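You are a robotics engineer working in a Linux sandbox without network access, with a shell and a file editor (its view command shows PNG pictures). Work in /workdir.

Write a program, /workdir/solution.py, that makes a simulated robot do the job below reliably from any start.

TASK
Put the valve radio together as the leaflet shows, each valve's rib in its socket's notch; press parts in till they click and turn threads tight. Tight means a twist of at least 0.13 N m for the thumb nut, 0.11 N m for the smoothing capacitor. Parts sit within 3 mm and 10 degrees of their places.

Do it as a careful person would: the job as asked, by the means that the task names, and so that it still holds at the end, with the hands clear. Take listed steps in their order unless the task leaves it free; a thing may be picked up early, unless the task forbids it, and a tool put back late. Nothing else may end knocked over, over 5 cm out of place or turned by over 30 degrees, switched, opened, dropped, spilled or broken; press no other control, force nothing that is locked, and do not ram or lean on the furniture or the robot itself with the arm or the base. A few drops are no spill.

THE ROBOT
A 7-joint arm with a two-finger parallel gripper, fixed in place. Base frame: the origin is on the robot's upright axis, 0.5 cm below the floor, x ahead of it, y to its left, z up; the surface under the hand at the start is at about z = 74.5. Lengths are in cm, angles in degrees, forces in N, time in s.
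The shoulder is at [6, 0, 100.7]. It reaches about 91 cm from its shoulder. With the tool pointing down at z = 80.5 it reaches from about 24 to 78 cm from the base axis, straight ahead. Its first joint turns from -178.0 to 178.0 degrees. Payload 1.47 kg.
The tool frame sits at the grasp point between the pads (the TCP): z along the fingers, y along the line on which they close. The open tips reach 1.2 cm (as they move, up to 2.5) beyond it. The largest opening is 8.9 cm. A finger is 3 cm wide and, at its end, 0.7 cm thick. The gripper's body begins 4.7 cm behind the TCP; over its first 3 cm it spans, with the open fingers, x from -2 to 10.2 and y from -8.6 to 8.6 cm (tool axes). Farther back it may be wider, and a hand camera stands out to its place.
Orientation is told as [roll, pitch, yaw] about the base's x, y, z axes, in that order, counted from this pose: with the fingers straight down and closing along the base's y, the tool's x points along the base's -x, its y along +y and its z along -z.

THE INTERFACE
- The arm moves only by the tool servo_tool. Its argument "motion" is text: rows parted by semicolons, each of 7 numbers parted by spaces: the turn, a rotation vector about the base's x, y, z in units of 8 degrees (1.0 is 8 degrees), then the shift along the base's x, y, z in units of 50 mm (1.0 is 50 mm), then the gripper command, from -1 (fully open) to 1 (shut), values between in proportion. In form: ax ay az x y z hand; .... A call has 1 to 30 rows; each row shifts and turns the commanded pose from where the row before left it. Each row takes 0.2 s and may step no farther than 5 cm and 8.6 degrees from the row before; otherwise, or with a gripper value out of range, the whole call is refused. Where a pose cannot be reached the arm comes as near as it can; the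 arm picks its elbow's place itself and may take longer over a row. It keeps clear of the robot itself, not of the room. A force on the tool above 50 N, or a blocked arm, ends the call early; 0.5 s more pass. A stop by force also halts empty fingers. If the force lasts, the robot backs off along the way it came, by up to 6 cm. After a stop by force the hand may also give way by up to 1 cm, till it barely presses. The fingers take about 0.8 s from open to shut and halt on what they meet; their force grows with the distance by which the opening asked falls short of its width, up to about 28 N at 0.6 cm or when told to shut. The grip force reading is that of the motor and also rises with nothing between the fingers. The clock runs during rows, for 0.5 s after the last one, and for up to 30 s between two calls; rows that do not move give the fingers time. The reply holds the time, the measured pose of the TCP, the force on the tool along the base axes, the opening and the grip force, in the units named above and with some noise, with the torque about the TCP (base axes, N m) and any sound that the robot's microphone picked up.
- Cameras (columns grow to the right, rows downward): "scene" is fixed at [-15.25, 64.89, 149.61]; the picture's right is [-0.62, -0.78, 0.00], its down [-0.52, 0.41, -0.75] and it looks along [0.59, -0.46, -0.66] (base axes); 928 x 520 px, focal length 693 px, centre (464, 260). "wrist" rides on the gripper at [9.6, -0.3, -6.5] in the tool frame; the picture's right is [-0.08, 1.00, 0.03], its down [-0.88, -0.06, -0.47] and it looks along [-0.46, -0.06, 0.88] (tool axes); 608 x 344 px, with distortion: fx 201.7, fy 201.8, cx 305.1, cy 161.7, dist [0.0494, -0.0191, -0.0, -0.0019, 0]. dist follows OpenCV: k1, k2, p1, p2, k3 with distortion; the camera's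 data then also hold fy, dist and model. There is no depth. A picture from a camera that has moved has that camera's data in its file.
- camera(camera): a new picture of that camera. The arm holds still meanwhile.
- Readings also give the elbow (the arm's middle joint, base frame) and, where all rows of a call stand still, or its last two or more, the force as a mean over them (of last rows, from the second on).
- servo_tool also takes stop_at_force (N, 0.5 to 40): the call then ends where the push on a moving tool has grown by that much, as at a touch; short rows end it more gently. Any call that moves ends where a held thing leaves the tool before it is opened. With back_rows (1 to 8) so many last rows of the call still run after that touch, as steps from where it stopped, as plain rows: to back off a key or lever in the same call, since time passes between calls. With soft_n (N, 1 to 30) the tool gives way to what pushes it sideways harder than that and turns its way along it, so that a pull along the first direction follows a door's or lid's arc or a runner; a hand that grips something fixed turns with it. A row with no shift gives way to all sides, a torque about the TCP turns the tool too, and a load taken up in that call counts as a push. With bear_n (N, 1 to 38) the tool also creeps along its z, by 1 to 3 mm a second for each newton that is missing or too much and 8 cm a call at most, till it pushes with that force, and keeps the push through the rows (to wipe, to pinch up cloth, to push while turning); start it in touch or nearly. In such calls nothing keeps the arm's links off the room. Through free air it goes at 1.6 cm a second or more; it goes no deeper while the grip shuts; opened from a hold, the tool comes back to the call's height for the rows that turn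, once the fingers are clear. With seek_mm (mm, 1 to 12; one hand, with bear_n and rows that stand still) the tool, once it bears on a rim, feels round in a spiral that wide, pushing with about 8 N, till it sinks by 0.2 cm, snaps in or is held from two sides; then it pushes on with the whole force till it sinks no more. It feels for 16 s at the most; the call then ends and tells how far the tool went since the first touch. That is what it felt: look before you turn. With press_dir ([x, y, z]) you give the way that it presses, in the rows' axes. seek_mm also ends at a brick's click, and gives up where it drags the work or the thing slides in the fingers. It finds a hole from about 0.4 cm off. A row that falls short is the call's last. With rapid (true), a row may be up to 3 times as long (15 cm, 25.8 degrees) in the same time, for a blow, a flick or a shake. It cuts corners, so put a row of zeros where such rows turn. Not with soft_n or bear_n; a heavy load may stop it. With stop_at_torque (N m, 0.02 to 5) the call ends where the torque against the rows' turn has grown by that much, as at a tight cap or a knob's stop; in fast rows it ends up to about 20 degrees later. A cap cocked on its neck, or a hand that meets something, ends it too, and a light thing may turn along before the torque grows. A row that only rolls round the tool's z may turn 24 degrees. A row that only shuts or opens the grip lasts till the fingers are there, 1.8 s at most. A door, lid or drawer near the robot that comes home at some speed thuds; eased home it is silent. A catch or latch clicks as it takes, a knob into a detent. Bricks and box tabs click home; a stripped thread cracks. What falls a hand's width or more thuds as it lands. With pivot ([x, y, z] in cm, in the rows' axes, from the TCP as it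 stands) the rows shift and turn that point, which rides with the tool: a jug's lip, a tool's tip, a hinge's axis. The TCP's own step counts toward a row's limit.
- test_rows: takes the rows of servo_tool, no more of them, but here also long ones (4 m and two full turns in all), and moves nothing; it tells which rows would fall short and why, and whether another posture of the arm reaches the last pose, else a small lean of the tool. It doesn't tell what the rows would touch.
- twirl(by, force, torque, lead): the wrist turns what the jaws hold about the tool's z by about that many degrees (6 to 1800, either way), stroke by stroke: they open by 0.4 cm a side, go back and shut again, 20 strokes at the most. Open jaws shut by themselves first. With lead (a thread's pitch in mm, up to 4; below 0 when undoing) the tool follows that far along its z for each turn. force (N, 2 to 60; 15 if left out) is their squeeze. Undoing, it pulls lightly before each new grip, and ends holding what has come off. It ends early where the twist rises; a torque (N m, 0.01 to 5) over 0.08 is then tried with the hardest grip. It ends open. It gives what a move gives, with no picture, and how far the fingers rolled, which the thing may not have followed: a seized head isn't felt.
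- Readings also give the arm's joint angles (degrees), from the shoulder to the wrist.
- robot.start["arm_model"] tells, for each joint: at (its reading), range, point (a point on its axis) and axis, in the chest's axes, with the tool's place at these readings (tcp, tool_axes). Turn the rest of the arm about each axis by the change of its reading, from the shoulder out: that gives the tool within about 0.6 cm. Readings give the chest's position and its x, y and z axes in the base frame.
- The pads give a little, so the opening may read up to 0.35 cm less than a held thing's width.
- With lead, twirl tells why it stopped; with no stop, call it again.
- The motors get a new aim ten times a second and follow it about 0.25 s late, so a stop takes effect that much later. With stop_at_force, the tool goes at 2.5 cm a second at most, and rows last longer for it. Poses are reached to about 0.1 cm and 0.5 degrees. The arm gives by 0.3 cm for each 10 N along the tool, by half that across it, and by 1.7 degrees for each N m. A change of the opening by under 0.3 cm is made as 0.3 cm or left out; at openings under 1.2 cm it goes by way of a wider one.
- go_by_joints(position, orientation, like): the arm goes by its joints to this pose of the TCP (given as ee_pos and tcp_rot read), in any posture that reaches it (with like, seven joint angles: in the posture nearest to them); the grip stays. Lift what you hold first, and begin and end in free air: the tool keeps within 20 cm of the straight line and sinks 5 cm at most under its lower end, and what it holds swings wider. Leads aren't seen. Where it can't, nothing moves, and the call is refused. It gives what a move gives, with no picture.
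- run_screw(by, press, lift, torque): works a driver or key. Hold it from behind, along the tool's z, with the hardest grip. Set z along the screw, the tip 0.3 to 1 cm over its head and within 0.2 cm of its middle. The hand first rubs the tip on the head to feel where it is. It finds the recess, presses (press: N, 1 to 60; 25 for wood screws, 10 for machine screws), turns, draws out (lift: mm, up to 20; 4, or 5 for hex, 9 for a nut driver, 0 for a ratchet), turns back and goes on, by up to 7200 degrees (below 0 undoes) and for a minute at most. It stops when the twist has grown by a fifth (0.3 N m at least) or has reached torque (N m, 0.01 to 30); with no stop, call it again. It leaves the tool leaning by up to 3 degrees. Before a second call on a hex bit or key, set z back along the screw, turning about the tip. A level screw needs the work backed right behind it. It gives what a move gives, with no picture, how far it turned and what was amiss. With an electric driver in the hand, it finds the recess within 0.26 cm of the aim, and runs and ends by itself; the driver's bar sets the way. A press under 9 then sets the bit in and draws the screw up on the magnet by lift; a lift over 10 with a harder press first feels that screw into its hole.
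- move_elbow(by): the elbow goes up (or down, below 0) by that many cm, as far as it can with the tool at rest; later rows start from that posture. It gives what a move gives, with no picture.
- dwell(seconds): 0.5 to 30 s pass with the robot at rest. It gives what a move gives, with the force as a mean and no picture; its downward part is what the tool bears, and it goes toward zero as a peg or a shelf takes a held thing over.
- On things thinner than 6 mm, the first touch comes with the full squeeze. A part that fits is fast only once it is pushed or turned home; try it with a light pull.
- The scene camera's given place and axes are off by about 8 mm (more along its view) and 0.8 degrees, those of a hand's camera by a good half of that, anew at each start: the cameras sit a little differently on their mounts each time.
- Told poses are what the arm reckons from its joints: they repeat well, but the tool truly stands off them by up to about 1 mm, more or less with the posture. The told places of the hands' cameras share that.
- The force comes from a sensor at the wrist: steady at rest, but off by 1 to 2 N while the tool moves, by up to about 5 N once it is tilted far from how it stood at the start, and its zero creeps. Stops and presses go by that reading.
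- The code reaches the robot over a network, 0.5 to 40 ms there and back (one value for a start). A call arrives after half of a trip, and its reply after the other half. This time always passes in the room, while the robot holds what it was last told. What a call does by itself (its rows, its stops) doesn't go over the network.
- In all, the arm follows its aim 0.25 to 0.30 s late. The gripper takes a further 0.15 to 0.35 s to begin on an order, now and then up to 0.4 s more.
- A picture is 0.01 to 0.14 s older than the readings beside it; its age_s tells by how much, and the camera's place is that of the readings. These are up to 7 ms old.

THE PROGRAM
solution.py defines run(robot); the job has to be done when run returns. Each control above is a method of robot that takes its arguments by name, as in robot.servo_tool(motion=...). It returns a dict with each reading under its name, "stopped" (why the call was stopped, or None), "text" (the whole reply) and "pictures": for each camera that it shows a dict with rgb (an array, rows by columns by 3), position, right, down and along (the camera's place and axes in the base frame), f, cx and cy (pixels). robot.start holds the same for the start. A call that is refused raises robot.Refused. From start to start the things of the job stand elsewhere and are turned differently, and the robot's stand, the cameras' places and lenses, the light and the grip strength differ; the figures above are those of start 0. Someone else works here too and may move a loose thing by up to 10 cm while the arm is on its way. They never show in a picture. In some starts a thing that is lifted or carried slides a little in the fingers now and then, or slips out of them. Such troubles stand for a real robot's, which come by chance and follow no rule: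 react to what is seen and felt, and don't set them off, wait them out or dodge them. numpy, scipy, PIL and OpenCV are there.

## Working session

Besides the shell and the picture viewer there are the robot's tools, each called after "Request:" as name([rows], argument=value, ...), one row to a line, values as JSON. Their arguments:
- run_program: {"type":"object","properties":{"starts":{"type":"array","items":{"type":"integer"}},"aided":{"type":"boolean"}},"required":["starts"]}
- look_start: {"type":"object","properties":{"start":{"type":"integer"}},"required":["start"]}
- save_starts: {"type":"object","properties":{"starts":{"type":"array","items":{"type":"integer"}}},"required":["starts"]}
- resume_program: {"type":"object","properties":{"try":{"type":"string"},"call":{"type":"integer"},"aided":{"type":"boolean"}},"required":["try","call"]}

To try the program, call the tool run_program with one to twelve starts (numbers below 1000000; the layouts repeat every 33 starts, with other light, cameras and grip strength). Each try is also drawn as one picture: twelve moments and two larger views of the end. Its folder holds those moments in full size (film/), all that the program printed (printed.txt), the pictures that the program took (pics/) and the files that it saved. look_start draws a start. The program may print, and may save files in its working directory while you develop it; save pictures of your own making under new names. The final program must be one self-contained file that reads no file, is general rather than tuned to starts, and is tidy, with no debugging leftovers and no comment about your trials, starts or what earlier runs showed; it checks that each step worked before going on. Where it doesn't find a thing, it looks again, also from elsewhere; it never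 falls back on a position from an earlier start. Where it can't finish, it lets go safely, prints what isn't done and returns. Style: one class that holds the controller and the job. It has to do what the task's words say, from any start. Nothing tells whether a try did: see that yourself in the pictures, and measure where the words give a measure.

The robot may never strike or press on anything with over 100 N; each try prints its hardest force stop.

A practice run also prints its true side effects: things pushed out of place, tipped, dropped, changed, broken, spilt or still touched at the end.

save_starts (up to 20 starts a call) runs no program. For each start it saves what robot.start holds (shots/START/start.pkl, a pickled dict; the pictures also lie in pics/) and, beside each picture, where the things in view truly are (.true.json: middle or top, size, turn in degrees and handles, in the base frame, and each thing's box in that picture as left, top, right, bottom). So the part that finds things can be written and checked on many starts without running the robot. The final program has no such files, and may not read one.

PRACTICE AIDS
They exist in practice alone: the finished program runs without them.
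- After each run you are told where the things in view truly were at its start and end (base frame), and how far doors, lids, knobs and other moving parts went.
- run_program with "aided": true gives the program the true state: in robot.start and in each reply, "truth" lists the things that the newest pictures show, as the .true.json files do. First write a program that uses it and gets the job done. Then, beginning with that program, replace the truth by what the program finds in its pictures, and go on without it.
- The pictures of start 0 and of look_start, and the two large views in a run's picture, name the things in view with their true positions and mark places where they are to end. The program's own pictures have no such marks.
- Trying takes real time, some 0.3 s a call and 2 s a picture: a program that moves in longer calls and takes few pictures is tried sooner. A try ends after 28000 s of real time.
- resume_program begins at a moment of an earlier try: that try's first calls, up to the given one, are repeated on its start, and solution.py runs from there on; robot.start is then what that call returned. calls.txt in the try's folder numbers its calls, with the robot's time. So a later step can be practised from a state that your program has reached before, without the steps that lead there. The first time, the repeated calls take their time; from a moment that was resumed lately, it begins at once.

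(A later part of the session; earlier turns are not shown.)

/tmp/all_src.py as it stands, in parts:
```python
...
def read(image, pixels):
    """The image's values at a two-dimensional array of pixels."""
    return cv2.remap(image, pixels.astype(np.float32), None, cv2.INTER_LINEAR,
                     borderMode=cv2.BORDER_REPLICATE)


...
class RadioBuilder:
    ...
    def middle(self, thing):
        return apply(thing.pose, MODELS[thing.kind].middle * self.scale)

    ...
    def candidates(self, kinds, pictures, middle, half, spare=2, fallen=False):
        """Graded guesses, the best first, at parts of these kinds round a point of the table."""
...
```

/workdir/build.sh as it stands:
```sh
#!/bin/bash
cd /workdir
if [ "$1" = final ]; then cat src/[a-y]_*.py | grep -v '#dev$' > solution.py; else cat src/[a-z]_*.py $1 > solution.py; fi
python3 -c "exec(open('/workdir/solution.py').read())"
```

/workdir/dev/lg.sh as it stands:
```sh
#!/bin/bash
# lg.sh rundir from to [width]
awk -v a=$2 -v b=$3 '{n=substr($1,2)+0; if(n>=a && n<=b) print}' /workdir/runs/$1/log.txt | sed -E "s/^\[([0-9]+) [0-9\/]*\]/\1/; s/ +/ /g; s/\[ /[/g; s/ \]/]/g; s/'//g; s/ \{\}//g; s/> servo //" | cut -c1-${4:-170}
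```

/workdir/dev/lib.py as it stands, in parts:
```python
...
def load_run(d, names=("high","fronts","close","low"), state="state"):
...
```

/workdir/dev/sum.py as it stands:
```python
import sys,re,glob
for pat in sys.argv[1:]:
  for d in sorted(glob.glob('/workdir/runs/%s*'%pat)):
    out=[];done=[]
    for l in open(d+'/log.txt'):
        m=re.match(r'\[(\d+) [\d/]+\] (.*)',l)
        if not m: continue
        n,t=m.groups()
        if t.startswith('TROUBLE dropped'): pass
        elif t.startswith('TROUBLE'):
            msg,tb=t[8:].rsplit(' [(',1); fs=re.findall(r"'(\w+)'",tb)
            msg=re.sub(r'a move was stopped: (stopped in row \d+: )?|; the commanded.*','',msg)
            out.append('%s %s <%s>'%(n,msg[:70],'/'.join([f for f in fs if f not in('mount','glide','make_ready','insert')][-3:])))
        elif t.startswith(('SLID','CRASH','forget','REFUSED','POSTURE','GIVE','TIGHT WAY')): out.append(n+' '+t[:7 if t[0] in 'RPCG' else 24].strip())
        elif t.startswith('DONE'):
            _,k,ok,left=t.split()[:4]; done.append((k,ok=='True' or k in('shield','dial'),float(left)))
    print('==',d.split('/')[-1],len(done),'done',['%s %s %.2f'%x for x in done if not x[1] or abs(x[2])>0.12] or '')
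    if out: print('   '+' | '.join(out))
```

Request:
resume_program(try="042_start1021", call=883)

```text
start 1021: the program ran to its end; ended at 1670 s after 57 calls; force stops 0; side effects: none; picture: runs/047_start1021/film.png
truly, at the start (base frame, cm): radio chassis middle [38.9, 14.6, 79.2], turned -81.0 degrees; round shield middle [29.3, 64.1, 77.9], turned -149.0 degrees; round shield middle [29.0, 55.3, 77.9], turned 78.0 degrees; dial plate middle [41.5, -21.9, 76.2], turned 11.0 degrees; grey radio valve middle [37.7, 45.6, 75.9], turned -175.0 degrees; grey radio valve middle [50.7, 39.1, 75.9], turned -144.0 degrees; red radio valve middle [20.9, 53.6, 76.0], turned -144.0 degrees; gold radio valve middle [30.5, 39.9, 76.2], turned 62.0 degrees; clear radio valve middle [43.8, 50.1, 76.3], turned -167.0 degrees; square coil can middle [42.1, 38.4, 76.1], turned -174.0 degrees; cream knob middle [29.3, 46.7, 75.6], turned 158.0 degrees; thumb nut middle [44.0, -29.9, 75.3], turned 168.0 degrees; square coil can middle [54.3, 20.6, 76.1], turned 0.0 degrees; cream knob middle [51.3, 51.3, 75.6], turned 176.0 degrees; thumb nut middle [57.6, 0.4, 75.3], turned 167.0 degrees; smoothing capacitor middle [56.4, 13.8, 76.0], turned -152.0 degrees
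truly, at the end (base frame, cm): radio chassis middle [38.9, 14.6, 79.2], turned -81.0 degrees; round shield middle [44.1, 23.3, 81.7], turned 170.0 degrees; round shield middle [43.3, 29.5, 81.7], turned 56.0 degrees; dial plate middle [32.5, 17.5, 82.0], turned -82.0 degrees; grey radio valve middle [44.1, 23.3, 81.3], turned -82.0 degrees; grey radio valve middle [43.2, 29.4, 81.3], turned -82.0 degrees; red radio valve middle [45.1, 17.3, 81.8], turned -80.0 degrees; gold radio valve middle [46.0, 11.2, 82.2], turned -80.0 degrees; clear radio valve middle [40.8, 1.9, 82.7], turned -83.0 degrees; square coil can middle [38.6, 19.4, 81.5], turned 8.0 degrees; cream knob middle [29.3, 46.7, 75.6], turned 158.0 degrees; thumb nut middle [30.8, 28.5, 82.8], turned 150.0 degrees; square coil can middle [37.7, 25.5, 81.5], turned 9.0 degrees; cream knob middle [51.3, 51.3, 75.6], turned 176.0 degrees; thumb nut middle [57.6, 0.4, 75.3], turned 167.0 degrees; smoothing capacitor middle [39.6, 13.4, 81.8], turned -82.0 degrees
```

```bash
cd /workdir && dev/lg.sh 047_start1021 0 200 170 | grep -v -E "move_|strokes: 2.$" | head -20; ./build.sh; cat > /tmp/t4.py <<'E'
exec(open('/workdir/dev/lib.py').read())
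for r in ('042_start1019','042_start1026','042_start1025'):
    b,P=load_run('runs/'+r,('low',)); print(b.unknown_height,[ (round(float(g.grade),2),b.middle(g).round(1)) for g in b.candidates(['dial'],P['low'],b.chassis.pose[:3,3],64)[:2]])
E
python3 /tmp/t4.py
```

```text
4 in hand nut 0.11 0.76 [0.05 0. 0.39] [-0. 2.68 0.]
4 SLID
4 chassis 0.33 0.69 [0.01 0.] 0.15
6 LEFT nut 0.24 of 0.9
7 REGRIP [-0.04 -0.04 -0.39]
11 {bear_n: 3} z 85.26 F [-2. -0.5 1.8] T [-0.02 0.07 0.01] open 1.81
12 {bear_n: 5, stop_at_torque: 0.12} z 85.20 F [-4.4 0.8 4.2] T [-0.11 0.08 -0.01] open 1.81
49 > twirl {by: 165, force: 20, lead: 1.2, torque: 0.18} z 85.22 F [0.3 -0.2 0.6] T [0.01 0.05 0.] open 2.92 {stopped: the twist at the wrist rose to the torque asked for
55 top at -0.04
56 DONE nut True -0.04
57 end
9.0 [(0.57, array([ 41.4, -34. ,  74.9])), (0.57, array([ 41.4, -34. ,  74.9]))]
9.0 [(0.78, array([ 50.2, -17.9,  75.2])), (0.78, array([ 50.2, -17.9,  75.2]))]
9.0 [(0.53, array([ 40.5, -32.4,  74.8])), (0.53, array([ 40.5, -32.4,  74.8]))]
```

Request:
run_program(starts=[1028,1029,1030,1031,1032,1033,1034,1035,1036,1037])

```text
start 1028: the program ran to its end; ended at 2122 s after 1166 calls; force stops 0; side effects: none; picture: runs/048_start1028/film.png
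truly, at the start (base frame, cm): radio chassis middle [46.0, -1.6, 78.0], turned -88.0 degrees; round shield middle [62.4, -0.1, 76.6], turned 103.0 degrees; round shield middle [71.3, 33.9, 76.6], turned -82.0 degrees; dial plate middle [46.5, -38.1, 74.9], turned -174.0 degrees; grey radio valve middle [52.1, 45.4, 74.6], turned 59.0 degrees; grey radio valve middle [51.4, 28.5, 74.6], turned -24.0 degrees; red radio valve middle [32.9, 26.6, 74.8], turned 173.0 degrees; gold radio valve middle [61.4, 28.0, 75.0], turned 74.0 degrees; clear radio valve middle [31.4, 15.9, 75.1], turned 12.0 degrees; square coil can middle [42.5, 39.2, 74.9], turned -24.0 degrees; cream knob middle [45.6, 18.9, 74.3], turned 74.0 degrees; thumb nut middle [27.1, -41.9, 74.0], turned -83.0 degrees; square coil can middle [44.8, 29.6, 74.9], turned -37.0 degrees; cream knob middle [28.0, -32.7, 74.3], turned -171.0 degrees; thumb nut middle [52.0, 20.2, 74.0], turned -59.0 degrees; smoothing capacitor middle [27.7, -15.8, 74.8], turned -175.0 degrees
truly, at the end (base frame, cm): radio chassis middle [46.0, -1.6, 78.0], turned -88.0 degrees; round shield middle [52.2, 12.8, 80.5], turned 115.0 degrees; round shield middle [52.4, 6.6, 80.5], turned -130.0 degrees; dial plate middle [39.8, 2.2, 80.9], turned -88.0 degrees; red radio valve middle [52.6, 0.4, 80.7], turned -90.0 degrees; gold radio valve middle [52.8, -5.9, 81.1], turned -87.0 degrees; clear radio valve middle [46.4, -14.7, 81.5], turned -90.0 degrees; square coil can middle [46.1, 9.6, 80.3], turned 92.0 degrees; cream knob middle [40.0, -4.5, 82.3], turned -114.0 degrees; thumb nut middle [39.5, 13.5, 81.7], turned 17.0 degrees; square coil can middle [46.3, 3.3, 80.3], turned 92.0 degrees; cream knob middle [39.6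, 8.8, 82.3], turned -121.0 degrees; thumb nut middle [40.1, -9.2, 81.7], turned -141.0 degrees; smoothing capacitor middle [46.5, -3.0, 80.7], turned 6.0 degrees; voltage link middle [46.7, -8.4, 79.0], turned -88.0 degrees; cartridge fuse middle [39.9, -15.0, 78.6], turned 92.0 degrees
real 2266 cpu 119

start 1029: the program ran to its end; ended at 2025 s after 1124 calls; force stops 0; side effects: none; picture: runs/048_start1029/film.png
truly, at the start (base frame, cm): radio chassis middle [40.1, 14.7, 77.9], turned -84.0 degrees; round shield middle [21.8, 51.5, 76.5], turned -117.0 degrees; round shield middle [50.0, 62.0, 76.5], turned -95.0 degrees; dial plate middle [56.2, -23.8, 74.8], turned -169.0 degrees; grey radio valve middle [61.3, 20.3, 74.6], turned 33.0 degrees; grey radio valve middle [30.4, 61.8, 74.6], turned 125.0 degrees; red radio valve middle [54.8, 45.1, 74.7], turned -35.0 degrees; gold radio valve middle [23.5, 21.1, 74.9], turned 157.0 degrees; clear radio valve middle [37.8, 41.9, 75.0], turned 160.0 degrees; square coil can middle [60.0, 37.5, 74.8], turned 29.0 degrees; cream knob middle [27.4, 42.9, 74.2], turned 167.0 degrees; thumb nut middle [28.3, 35.1, 73.9], turned -132.0 degrees; square coil can middle [59.9, 56.0, 74.8], turned 157.0 degrees; cream knob middle [61.9, 13.3, 74.2], turned -79.0 degrees; thumb nut middle [57.3, 4.3, 73.9], turned -170.0 degrees; smoothing capacitor middle [63.7, -12.2, 74.7], turned -142.0 degrees
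truly, at the end (base frame, cm): radio chassis middle [40.1, 14.6, 77.9], turned -84.0 degrees; round shield middle [45.1, 29.3, 80.4], turned -180.0 degrees; round shield middle [45.7, 23.3, 80.4], turned -175.0 degrees; dial plate middle [33.8, 17.9, 80.7], turned -84.0 degrees; red radio valve middle [46.4, 17.0, 80.5], turned -86.0 degrees; gold radio valve middle [47.1, 10.9, 80.9], turned -85.0 degrees; clear radio valve middle [41.4, 1.8, 81.3], turned -85.0 degrees; square coil can middle [39.4, 25.6, 80.1], turned 96.0 degrees; cream knob middle [34.4, 11.3, 82.0], turned 103.0 degrees; thumb nut middle [34.9, 6.8, 81.5], turned 52.0 degrees; square coil can middle [40.1, 19.5, 80.1], turned -84.0 degrees; cream knob middle [33.1, 24.4, 82.0], turned -63.0 degrees; thumb nut middle [32.6, 29.0, 81.5], turned -98.0 degrees; smoothing capacitor middle [40.7, 13.4, 80.5], turned 103.0 degrees; voltage link middle [41.3, 8.0, 78.9], turned 96.0 degrees; cartridge fuse middle [35.1, 1.1, 78.4], turned 96.0 degrees
real 2238 cpu 120

start 1030: the program ran to its end; ended at 1969 s after 1055 calls; force stops 0; side effects: none; picture: runs/048_start1030/film.png
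truly, at the start (base frame, cm): radio chassis middle [34.7, 35.0, 78.8], turned -37.0 degrees; round shield middle [42.4, 46.7, 77.4], turned 103.0 degrees; round shield middle [3.8, 66.0, 77.4], turned 116.0 degrees; dial plate middle [62.8, 2.8, 75.7], turned 59.0 degrees; grey radio valve middle [17.3, 51.2, 75.5], turned 107.0 degrees; grey radio valve middle [25.4, 82.0, 75.4], turned 99.0 degrees; red radio valve middle [0.9, 50.1, 75.6], turned 61.0 degrees; gold radio valve middle [34.5, 65.3, 75.8], turned -41.0 degrees; clear radio valve middle [12.4, 73.3, 75.8], turned 50.0 degrees; square coil can middle [18.5, 29.3, 75.7], turned 31.0 degrees; cream knob middle [62.4, 28.0, 75.2], turned 121.0 degrees; thumb nut middle [-1.1, 58.6, 74.9], turned -3.0 degrees; square coil can middle [22.7, 60.6, 75.7], turned 21.0 degrees; cream knob middle [13.2, 58.0, 75.2], turned -180.0 degrees; thumb nut middle [57.8, 27.2, 74.9], turned 43.0 degrees; smoothing capacitor middle [30.5, 14.1, 75.6], turned 78.0 degrees
truly, at the end (base frame, cm): radio chassis middle [34.6, 35.0, 78.8], turned -37.0 degrees; round shield middle [27.4, 48.5, 81.2], turned 86.0 degrees; round shield middle [32.2, 44.9, 81.2], turned 99.0 degrees; dial plate middle [28.0, 32.5, 81.6], turned -37.0 degrees; red radio valve middle [37.1, 41.2, 81.4], turned -38.0 degrees; gold radio valve middle [42.0, 37.6, 81.7], turned -35.0 degrees; clear radio valve middle [44.9, 27.4, 82.2], turned -36.0 degrees; square coil can middle [26.2, 41.9, 81.0], turned 53.0 degrees; cream knob middle [22.9, 36.4, 82.9], turned 126.0 degrees; thumb nut middle [36.9, 25.9, 82.4], turned -23.0 degrees; square coil can middle [31.1, 38.2, 81.0], turned 53.0 degrees; cream knob middle [33.3, 28.7, 82.9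], turned 144.0 degrees; thumb nut middle [19.2, 39.2, 82.4], turned 85.0 degrees; smoothing capacitor middle [36.0, 34.6, 81.4], turned 39.0 degrees; voltage link middle [40.3, 31.4, 79.8], turned -37.0 degrees; cartridge fuse middle [41.2, 22.3, 79.3], turned -37.0 degrees
real 2199 cpu 109

start 1031: the program ran to its end; ended at 2049 s after 1152 calls; force stops 0; side effects: none; picture: runs/048_start1031/film.png
truly, at the start (base frame, cm): radio chassis middle [29.8, 38.4, 79.8], turned -59.0 degrees; round shield middle [10.6, 77.5, 78.3], turned -64.0 degrees; round shield middle [32.4, 70.8, 78.3], turned -136.0 degrees; dial plate middle [52.7, 7.0, 76.4], turned 34.0 degrees; grey radio valve middle [41.5, 51.4, 76.3], turned -87.0 degrees; grey radio valve middle [-0.1, 68.8, 76.3], turned 3.0 degrees; red radio valve middle [11.5, 66.0, 76.4], turned 31.0 degrees; gold radio valve middle [10.7, 41.7, 76.6], turned -19.0 degrees; clear radio valve middle [21.5, 78.1, 76.7], turned -37.0 degrees; square coil can middle [45.5, 44.6, 76.5], turned 56.0 degrees; cream knob middle [22.5, 61.7, 75.9], turned 156.0 degrees; thumb nut middle [16.5, 33.7, 75.6], turned -107.0 degrees; square coil can middle [6.0, 57.1, 76.5], turned 0.0 degrees; cream knob middle [36.2, 61.9, 75.9], turned -130.0 degrees; thumb nut middle [31.8, 10.3, 75.6], turned -100.0 degrees; smoothing capacitor middle [50.2, 36.9, 76.4], turned -18.0 degrees
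truly, at the end (base frame, cm): radio chassis middle [29.8, 38.4, 79.8], turned -59.0 degrees; round shield middle [31.5, 49.2, 82.4], turned -143.0 degrees; round shield middle [28.2, 54.9, 82.4], turned -135.0 degrees; dial plate middle [22.3, 38.7, 82.8], turned -60.0 degrees; grey radio valve middle [28.1, 54.8, 82.0], turned -60.0 degrees; red radio valve middle [34.9, 43.5, 82.6], turned -59.0 degrees; gold radio valve middle [38.2, 37.9, 83.0], turned -62.0 degrees; clear radio valve middle [36.8, 26.6, 83.5], turned -59.0 degrees; square coil can middle [24.3, 48.7, 82.2], turned 30.0 degrees; cream knob middle [18.7, 44.7, 84.2], turned 176.0 degrees; thumb nut middle [28.3, 28.4, 83.7], turned -8.0 degrees; square coil can middle [27.7, 43.1, 82.2], turned -149.0 degrees; cream knob middle [25.8, 32.7, 84.2], turned -169.0 degrees; thumb nut middle [16.2, 48.9, 83.7], turned -155.0 degrees; smoothing capacitor middle [31.0, 37.4, 82.6], turned 178.0 degrees; voltage link middle [33.9, 32.5, 80.9], turned 121.0 degrees
real 2215 cpu 136

start 1032: the program ran to its end; ended at 1785 s after 995 calls; force stops 0; side effects: none; picture: runs/048_start1032/film.png
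truly, at the start (base frame, cm): radio chassis middle [43.1, 5.9, 78.8], turned -92.0 degrees; round shield middle [37.8, 44.4, 77.4], turned 147.0 degrees; round shield middle [53.7, 49.6, 77.4], turned -169.0 degrees; dial plate middle [51.7, -33.1, 75.5], turned -164.0 degrees; grey radio valve middle [27.9, 14.6, 75.3], turned -101.0 degrees; grey radio valve middle [46.4, 39.9, 75.3], turned 14.0 degrees; red radio valve middle [68.3, 37.8, 75.4], turned 95.0 degrees; gold radio valve middle [59.3, 30.3, 75.7], turned -179.0 degrees; clear radio valve middle [59.3, 19.4, 75.8], turned -97.0 degrees; square coil can middle [50.5, 29.5, 75.5], turned -4.0 degrees; cream knob middle [31.7, 27.5, 75.0], turned 15.0 degrees; thumb nut middle [29.6, -9.6, 74.6], turned -118.0 degrees; square coil can middle [38.7, 30.1, 75.5], turned -147.0 degrees; cream knob middle [31.5, 34.5, 75.0], turned -124.0 degrees; thumb nut middle [40.8, -42.1, 74.6], turned -75.0 degrees; smoothing capacitor middle [29.2, -20.0, 75.4], turned -79.0 degrees
truly, at the end (base frame, cm): radio chassis middle [43.0, 5.9, 78.8], turned -92.0 degrees; round shield middle [50.3, 20.5, 81.4], turned 115.0 degrees; round shield middle [50.1, 14.0, 81.4], turned 119.0 degrees; dial plate middle [36.8, 10.1, 81.8], turned -91.0 degrees; red radio valve middle [50.0, 7.5, 81.6], turned -94.0 degrees; gold radio valve middle [49.8, 1.0, 82.0], turned -92.0 degrees; clear radio valve middle [42.7, -7.7, 82.5], turned -92.0 degrees; square coil can middle [43.9, 17.4, 81.2], turned -2.0 degrees; cream knob middle [37.0, 17.0, 83.2], turned 44.0 degrees; thumb nut middle [36.5, -1.7, 82.7], turned -87.0 degrees; square coil can middle [43.7, 10.9, 81.2], turned -91.0 degrees; cream knob middle [36.7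, 3.2, 83.2], turned -175.0 degrees; smoothing capacitor middle [43.5, 4.4, 81.6], turned -62.0 degrees; voltage link middle [43.4, -1.3, 79.9], turned 88.0 degrees; cartridge fuse middle [36.0, -7.7, 79.4], turned -92.0 degrees; parts block middle [42.4, -20.9, 75.3], turned -101.0 degrees
real 2031 cpu 107

start 1033: the program ran to its end; ended at 2199 s after 1186 calls; force stops 0; side effects: none; picture: runs/048_start1033/film.png
truly, at the start (base frame, cm): radio chassis middle [49.4, -29.0, 79.5], turned -128.0 degrees; round shield middle [46.4, -9.9, 78.1], turned -48.0 degrees; round shield middle [72.5, -5.1, 78.1], turned 165.0 degrees; dial plate middle [27.6, -60.3, 76.4], turned -30.0 degrees; grey radio valve middle [59.8, -5.5, 76.2], turned 67.0 degrees; grey radio valve middle [75.9, -10.8, 76.1], turned 151.0 degrees; red radio valve middle [78.8, 9.8, 76.3], turned 42.0 degrees; gold radio valve middle [70.6, -26.8, 76.5], turned -110.0 degrees; clear radio valve middle [87.8, -12.7, 76.6], turned 109.0 degrees; square coil can middle [66.4, -11.8, 76.4], turned -178.0 degrees; cream knob middle [81.3, -0.3, 75.9], turned 8.0 degrees; thumb nut middle [28.4, -49.7, 75.5], turned -38.0 degrees; square coil can middle [64.5, -0.8, 76.4], turned 157.0 degrees; cream knob middle [74.1, 2.2, 75.9], turned 76.0 degrees; thumb nut middle [33.2, -26.8, 75.5], turned 168.0 degrees; smoothing capacitor middle [29.3, -30.7, 76.3], turned 117.0 degrees
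truly, at the end (base frame, cm): radio chassis middle [49.4, -29.0, 79.5], turned -128.0 degrees; round shield middle [63.2, -21.9, 81.9], turned -116.0 degrees; round shield middle [59.4, -26.7, 81.9], turned 157.0 degrees; dial plate middle [47.1, -22.2, 82.3], turned -128.0 degrees; red radio valve middle [55.6, -31.6, 82.1], turned -130.0 degrees; gold radio valve middle [51.8, -36.4, 82.4], turned -130.0 degrees; clear radio valve middle [41.5, -39.1, 82.9], turned -127.0 degrees; square coil can middle [56.4, -20.6, 81.7], turned 142.0 degrees; cream knob middle [43.0, -27.4, 83.6], turned -60.0 degrees; thumb nut middle [40.2, -31.1, 83.1], turned -179.0 degrees; square coil can middle [52.7, -25.5, 81.7], turned 52.0 degrees; cream knob middle [51.0, -17.1, 83.6], turned 29.0 degrees; thumb nut middle [53.8, -13.5, 83.1], turned 49.0 degrees; smoothing capacitor middle [48.9, -30.3, 82.1], turned -64.0 degrees; voltage link middle [45.6, -34.6, 80.5], turned 52.0 degrees; cartridge fuse middle [36.4, -35.4, 80.0], turned -128.0 degrees
real 2373 cpu 138

start 1034: the program ran to its end; ended at 2057 s after 1115 calls; force stops 0; side effects: none; picture: runs/048_start1034/film.png
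truly, at the start (base frame, cm): radio chassis middle [37.7, 18.6, 79.4], turned -88.0 degrees; round shield middle [43.6, 66.0, 78.1], turned 137.0 degrees; round shield middle [29.3, 62.6, 78.1], turned -81.0 degrees; dial plate middle [41.6, -22.5, 76.4], turned 17.0 degrees; grey radio valve middle [54.7, 33.1, 77.7], turned -38.0 degrees; grey radio valve middle [63.1, 46.3, 76.1], turned 96.0 degrees; red radio valve middle [58.6, 39.8, 76.2], turned 71.0 degrees; gold radio valve middle [55.2, 61.7, 76.4], turned 130.0 degrees; clear radio valve middle [42.6, 41.6, 76.5], turned -83.0 degrees; square coil can middle [49.7, 50.8, 76.3], turned -169.0 degrees; cream knob middle [33.7, -15.4, 75.8], turned -95.0 degrees; thumb nut middle [34.0, 42.7, 75.5], turned -92.0 degrees; square coil can middle [39.6, 54.3, 76.3], turned -92.0 degrees; cream knob middle [32.1, -7.4, 75.8], turned -2.0 degrees; thumb nut middle [34.9, 52.3, 75.5], turned 109.0 degrees; smoothing capacitor middle [56.2, 21.6, 76.2], turned 87.0 degrees
truly, at the end (base frame, cm): radio chassis middle [37.7, 18.6, 79.4], turned -88.0 degrees; round shield middle [43.9, 26.7, 81.9], turned 89.0 degrees; round shield middle [43.7, 32.8, 81.9], turned -129.0 degrees; dial plate middle [31.6, 22.2, 82.2], turned -88.0 degrees; red radio valve middle [44.1, 20.6, 82.0], turned -87.0 degrees; gold radio valve middle [44.4, 14.5, 82.4], turned -88.0 degrees; clear radio valve middle [38.2, 5.8, 82.9], turned -86.0 degrees; square coil can middle [37.8, 29.6, 81.7], turned 2.0 degrees; cream knob middle [31.9, 15.7, 83.6], turned -23.0 degrees; thumb nut middle [31.2, 33.4, 83.0], turned 148.0 degrees; square coil can middle [38.0, 23.4, 81.7], turned 2.0 degrees; cream knob middle [31.4, 28.8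, 83.6], turned 50.0 degrees; thumb nut middle [32.0, 11.1, 83.0], turned -48.0 degrees; smoothing capacitor middle [38.2, 17.3, 82.0], turned -109.0 degrees; voltage link middle [38.4, 11.9, 80.4], turned -88.0 degrees; cartridge fuse middle [31.9, 5.5, 80.0], turned -88.0 degrees
real 2270 cpu 127

start 1035: the program ran to its end; ended at 1952 s after 1055 calls; force stops 0; side effects: none; picture: runs/048_start1035/film.png
truly, at the start (base frame, cm): radio chassis middle [37.8, -1.7, 79.1], turned -93.0 degrees; round shield middle [49.1, 32.1, 77.8], turned -161.0 degrees; round shield middle [68.9, 18.1, 77.8], turned -33.0 degrees; dial plate middle [36.6, -40.8, 76.0], turned -13.0 degrees; grey radio valve middle [54.0, 21.0, 75.7], turned -36.0 degrees; grey radio valve middle [37.9, 32.7, 75.7], turned 0.0 degrees; red radio valve middle [63.1, 21.6, 75.9], turned -10.0 degrees; gold radio valve middle [41.6, 22.3, 76.1], turned 11.0 degrees; clear radio valve middle [60.8, 11.9, 76.1], turned -7.0 degrees; square coil can middle [46.0, 39.4, 76.0], turned 158.0 degrees; cream knob middle [42.8, 30.0, 75.4], turned -15.0 degrees; thumb nut middle [32.9, 20.5, 75.1], turned 174.0 degrees; square coil can middle [64.1, 38.2, 76.0], turned -127.0 degrees; cream knob middle [60.5, -22.7, 75.4], turned 90.0 degrees; thumb nut middle [61.4, -8.3, 75.1], turned 131.0 degrees; smoothing capacitor middle [57.7, 0.5, 75.9], turned -95.0 degrees
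truly, at the end (base frame, cm): radio chassis middle [37.8, -1.7, 79.1], turned -93.0 degrees; round shield middle [45.0, 6.1, 81.7], turned -174.0 degrees; round shield middle [45.4, 12.5, 81.7], turned 33.0 degrees; dial plate middle [32.0, 2.7, 82.1], turned -93.0 degrees; red radio valve middle [44.6, -0.3, 81.9], turned -91.0 degrees; gold radio valve middle [44.3, -6.7, 82.3], turned -92.0 degrees; clear radio valve middle [37.1, -15.0, 82.7], turned -94.0 degrees; square coil can middle [38.6, 3.2, 81.5], turned 177.0 degrees; cream knob middle [31.5, -4.2, 83.5], turned -89.0 degrees; thumb nut middle [31.2, -8.9, 82.9], turned -163.0 degrees; square coil can middle [38.9, 9.6, 81.5], turned -3.0 degrees; cream knob middle [32.2, 9.3, 83.5], turned -143.0 degrees; thumb nut middle [32.5, 14.1, 82.9], turned -7.0 degrees; smoothing capacitor middle [38.2, -3.1, 81.9], turned -7.0 degrees; voltage link middle [37.9, -8.7, 80.2], turned 87.0 degrees; cartridge fuse middle [30.5, -14.8, 79.7], turned 87.0 degrees
real 2160 cpu 115

start 1036: the program ran to its end; ended at 1840 s after 1017 calls; force stops 0; side effects: none; picture: runs/048_start1036/film.png
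truly, at the start (base frame, cm): radio chassis middle [42.2, 11.3, 79.2], turned -94.0 degrees; round shield middle [50.6, 32.9, 77.8], turned -51.0 degrees; round shield middle [43.2, 49.9, 77.8], turned 141.0 degrees; dial plate middle [43.0, -28.1, 75.9], turned 1.0 degrees; grey radio valve middle [52.8, 42.5, 75.8], turned -165.0 degrees; grey radio valve middle [62.8, 14.8, 75.8], turned 100.0 degrees; red radio valve middle [71.4, 32.2, 75.9], turned -88.0 degrees; gold radio valve middle [66.6, 54.7, 76.1], turned -35.0 degrees; clear radio valve middle [62.5, 25.2, 76.2], turned -18.0 degrees; square coil can middle [62.5, 39.9, 76.0], turned -159.0 degrees; cream knob middle [54.7, 52.9, 75.4], turned -122.0 degrees; thumb nut middle [28.1, 10.8, 75.1], turned 73.0 degrees; square coil can middle [34.9, 34.6, 76.0], turned -38.0 degrees; cream knob middle [46.9, 57.9, 75.4], turned 81.0 degrees; thumb nut middle [41.6, -40.4, 75.1], turned 163.0 degrees; smoothing capacitor middle [56.1, -9.2, 75.9], turned 48.0 degrees
truly, at the end (base frame, cm): radio chassis middle [42.2, 11.3, 79.2], turned -94.0 degrees; round shield middle [49.9, 25.2, 81.7], turned -45.0 degrees; round shield middle [49.4, 18.9, 81.7], turned 86.0 degrees; dial plate middle [36.4, 15.7, 82.1], turned -94.0 degrees; grey radio valve middle [49.4, 18.9, 81.4], turned -96.0 degrees; grey radio valve middle [49.8, 25.2, 81.4], turned -98.0 degrees; red radio valve middle [49.0, 12.6, 81.9], turned -94.0 degrees; gold radio valve middle [48.6, 6.2, 82.3], turned -96.0 degrees; clear radio valve middle [41.3, -2.0, 82.8], turned -95.0 degrees; square coil can middle [43.0, 16.2, 81.5], turned -4.0 degrees; cream knob middle [36.8, 22.4, 83.5], turned 164.0 degrees; thumb nut middle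 [35.5, 4.2, 82.9], turned 47.0 degrees; square coil can middle [43.5, 22.5, 81.5], turned 86.0 degrees; cream knob middle [35.9, 8.9, 83.5], turned -34.0 degrees; thumb nut middle [37.2, 27.1, 82.9], turned 120.0 degrees; smoothing capacitor middle [42.6, 9.8, 81.9], turned 174.0 degrees
real 2099 cpu 108

start 1037: the program ran to its end; ended at 1906 s after 1054 calls; force stops 0; side effects: none; picture: runs/048_start1037/film.png
truly, at the start (base frame, cm): radio chassis middle [46.5, 21.2, 79.0], turned -67.0 degrees; round shield middle [25.9, 48.4, 77.7], turned -139.0 degrees; round shield middle [42.2, 46.4, 77.7], turned -157.0 degrees; dial plate middle [68.7, -7.6, 76.1], turned 47.0 degrees; grey radio valve middle [26.8, 25.0, 75.8], turned 108.0 degrees; grey radio valve middle [60.0, 30.3, 75.8], turned 176.0 degrees; red radio valve middle [28.7, 40.4, 75.9], turned -167.0 degrees; gold radio valve middle [14.1, 50.6, 76.1], turned 64.0 degrees; clear radio valve middle [17.5, 42.9, 76.2], turned 63.0 degrees; square coil can middle [22.0, 37.4, 76.0], turned 30.0 degrees; cream knob middle [51.0, -6.7, 75.5], turned 23.0 degrees; thumb nut middle [54.6, -13.2, 75.2], turned -95.0 degrees; square coil can middle [50.0, 63.6, 76.0], turned 44.0 degrees; cream knob middle [31.6, 59.8, 75.5], turned 108.0 degrees; thumb nut middle [38.9, 58.4, 75.2], turned 104.0 degrees; smoothing capacitor middle [76.3, 9.9, 75.9], turned -70.0 degrees
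truly, at the end (base frame, cm): radio chassis middle [46.5, 21.2, 79.0], turned -67.0 degrees; round shield middle [49.4, 30.8, 81.5], turned 174.0 degrees; round shield middle [47.0, 36.4, 81.5], turned -164.0 degrees; dial plate middle [39.7, 22.5, 81.8], turned -67.0 degrees; red radio valve middle [51.7, 25.3, 81.6], turned -66.0 degrees; gold radio valve middle [54.1, 19.8, 81.9], turned -68.0 degrees; clear radio valve middle [51.5, 9.7, 82.4], turned -68.0 degrees; square coil can middle [42.7, 31.3, 81.3], turned 23.0 degrees; cream knob middle [37.2, 28.3, 83.1], turned 16.0 degrees; thumb nut middle [35.4, 32.4, 82.6], turned 67.0 degrees; square coil can middle [45.1, 25.7, 81.3], turned 23.0 degrees; cream knob middle [42.2, 16.5, 83.1], turned 62.0 degrees; thumb nut middle [44.0, 12.4, 82.6], turned -160.0 degrees; smoothing capacitor middle [47.5, 20.2, 81.6], turned -106.0 degrees; voltage link middle [49.6, 15.4, 80.0], turned 113.0 degrees; cartridge fuse middle [45.8, 7.1, 79.6], turned 113.0 degrees
real 2167 cpu 116
```

```bash
cd /workdir && cp -r src src_old9 && python3 dev/sum.py 048 | cut -c1-260; grep -h -E "REGRIP|line up" runs/048*/log.txt | cut -c1-80; grep -h "twist at the wrist" runs/048*/log.txt | sed -E "s/.*torque': ([0-9.]+).*stopped': '([^']*)'.*/\1 \2/" | cut -c1-170 | sort | uniq -c | head
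```

```text
== 048_start1028 17 done 
   105 the fingers met something beside the grey <take> | 542 the held thing left the tool <put_down/travel> | 740 the held thing left the tool <travel> | 941 POSTURE
== 048_start1029 17 done 
== 048_start1030 17 done 
   258 the arm was blocked (arm near the robot's body) <put_down/let_go> | 723 POSTURE | 809 POSTURE
== 048_start1031 17 done 
   569 the held thing left the tool <take/lift_off>
== 048_start1032 17 done 
   113 TIGHT WAY 0.16 | 115 POSTURE
== 048_start1033 17 done 
   166 POSTURE | 927 POSTURE | 967 the chassis is not where it was <lead_in>
== 048_start1034 17 done 
== 048_start1035 17 done 
== 048_start1036 17 done 
   788 SLID
== 048_start1037 17 done 
   833 POSTURE
[940 1575/1578] line up -23.8 -140.43 2.19
[887 1464/1499] line up 137.9 70.34 2.43
[807 1351/1380] line up 120.3 -133.5 2.38
[921 1528/1554] line up -24.9 66.14 2.56
[765 1273/1350] line up 123.7 63.91 2.53
[926 1594/1619] line up -40.0 57.29 2.26
[875 1479/1529] line up 129.9 -125.75 2.39
[811 1372/1406] line up -40.8 40.14 2.25
[783 1288/1364] line up -38.6 58.79 2.48
[831 1365/1418] line up 125.7 -119.87 2.34
     10 0.16 the twist at the wrist rose to the torque asked for
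     20 0.18 the twist at the wrist rose to the torque asked for
```

View /workdir/runs/048_start1032/film.png

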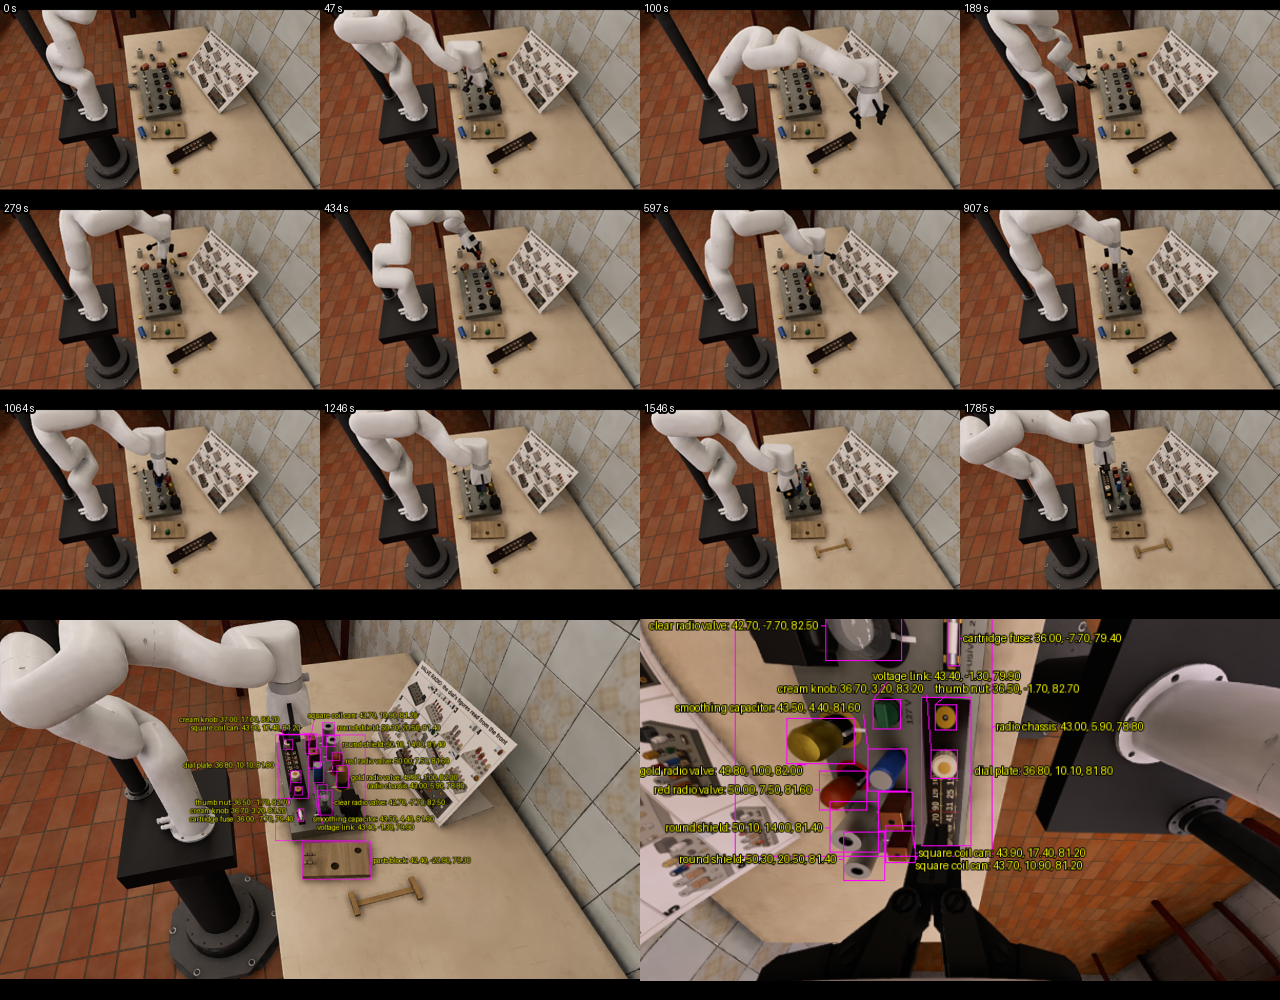

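```bash
cd /workdir && ./build.sh final && python3 dev/lint.py; awk 'length>100' solution.py; wc -l solution.py; python3 -m py_compile solution.py && echo compiles; grep -n -i -E "#dev|log\(|keep_|truth|pickle|open\(|trial|start [0-9]|earlier run|debug|todo" solution.py; grep -n -E "^class |^import|^from|print\(" solution.py; sed -n 1,30p solution.py; grep -n "#" solution.py | cut -c1-130
```

```text
unused def run
unused def __init__
kw once borderMode; kw once invalid; kw once divide; kw once constant_values; kw once interpolation; kw once stop_at_force; kw once stop_at_torque; kw once endpoint; kw once motion; kw once initial; kw once lead; kw once torque; kw once iterations; kw once seek_mm; kw once orientation; 
undefined {'refusal', 'trouble'}
[]
2209 solution.py
compiles
556:    return np.log(np.float32(rgb) + 20) @ TONE_MIX
625:        white, shown = sample(picture, np.log(picture.image.min(2) + 20), sheet)
683:            score += np.log(np.maximum(match, 0) + 0.1) * weight / sum(part[3] for part in parts)
7:import collections
8:import functools
9:import itertools
10:from types import SimpleNamespace as Record
12:import cv2
13:import numpy as np
14:from scipy import ndimage
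15:from scipy.spatial.transform import Rotation
867:class RadioBuilder:
2180:                print(f"Trying again, as {trouble}.")
2202:            print(f"Stopped, as {trouble}. Not done:", ", ".join(kind for kind, _ in steps))
2204:            print(f"Not certain: {doubt}.")
"""Assembles the valve radio in the order of its leaflet.

Things are found by matching simple solid models to the hand camera's pictures.
A part that lies on its side is stood up first, then taken from above and mounted.
Lengths are in cm, angles in degrees, poses are 4 x 4 matrices in the base frame.
"""
import collections
import functools
import itertools
from types import SimpleNamespace as Record

import cv2
import numpy as np
from scipy import ndimage
from scipy.spatial.transform import Rotation

# ---------------------------------------------------------------- geometry

X, Y, Z = np.eye(3)
DOWN = np.diag([-1.0, 1.0, -1.0, 1.0])
inv = np.linalg.inv


def norm(v):
    return np.linalg.norm(v, axis=-1)


def unit(v):
    v = np.asarray(v, float)
    return v / np.maximum(norm(v), 1e-12)[..., None]
17:# ---------------------------------------------------------------- geometry
97:# ---------------------------------------------------------------- models of the kit
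99:# A colour's tones are logarithms: of its brightness, of red to green, and of yellow to blue.
101:# The range of each material's tones under white light. "mixed" marks what has no telling colour.
269:# The leaflet's steps: a part's kind, and its place on the chassis.
278:# The ways in which a part can rest, other than upright: its tilt and its roll about its own axis.
284:# How far the fit of a part that may not rest flat can stray, in place and in turn.
287:# How each part is handled: its width between the pads, the height on it of a grip from the side,
288:# the height of the finger tips in a grip from above, how deep it goes into its seat, how much of
289:# that may be left for pressing or turning, and the least turn after which it fits its seat again.
306:# From ample to scant: how much wider than a part the fingers open, and the room left round them.
330:# ---------------------------------------------------------------- seeing
585:    grain = np.float32(np.indices(plan.shape).sum(0) % 2) * 0.04  # keeps blank areas from matching
742:# ---------------------------------------------------------------- the arm and its room
865:# ---------------------------------------------------------------- the job
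885:        self.felt_offset = 0.0  # how much higher things are felt than they are seen
887:    # ---- readings
909:    # ---- planning
979:    # ---- moving
1002:        # Rows count from the commanded pose, round which the readings scatter.
1121:    # ---- looking
1183:    # ---- finding the things
1297:        elif thing.kind == "shield" and abs(thing.pose[2, 2]) < 0.7:  # its holes need not be dark
1299:        elif thing.kind == "dial" and self.cuts_work(moved(fit.x)):  # a shaded wall looks like it
1592:    # ---- choosing grips
1773:    # ---- taking and putting down
1914:    # ---- mounting
2116:        if forces and left < -0.3:  # the fingers may have slid off it
2139:    # ---- setbacks and the whole job
2155:            self.command("move_elbow", by=by)  # the arm is too near its own body
```

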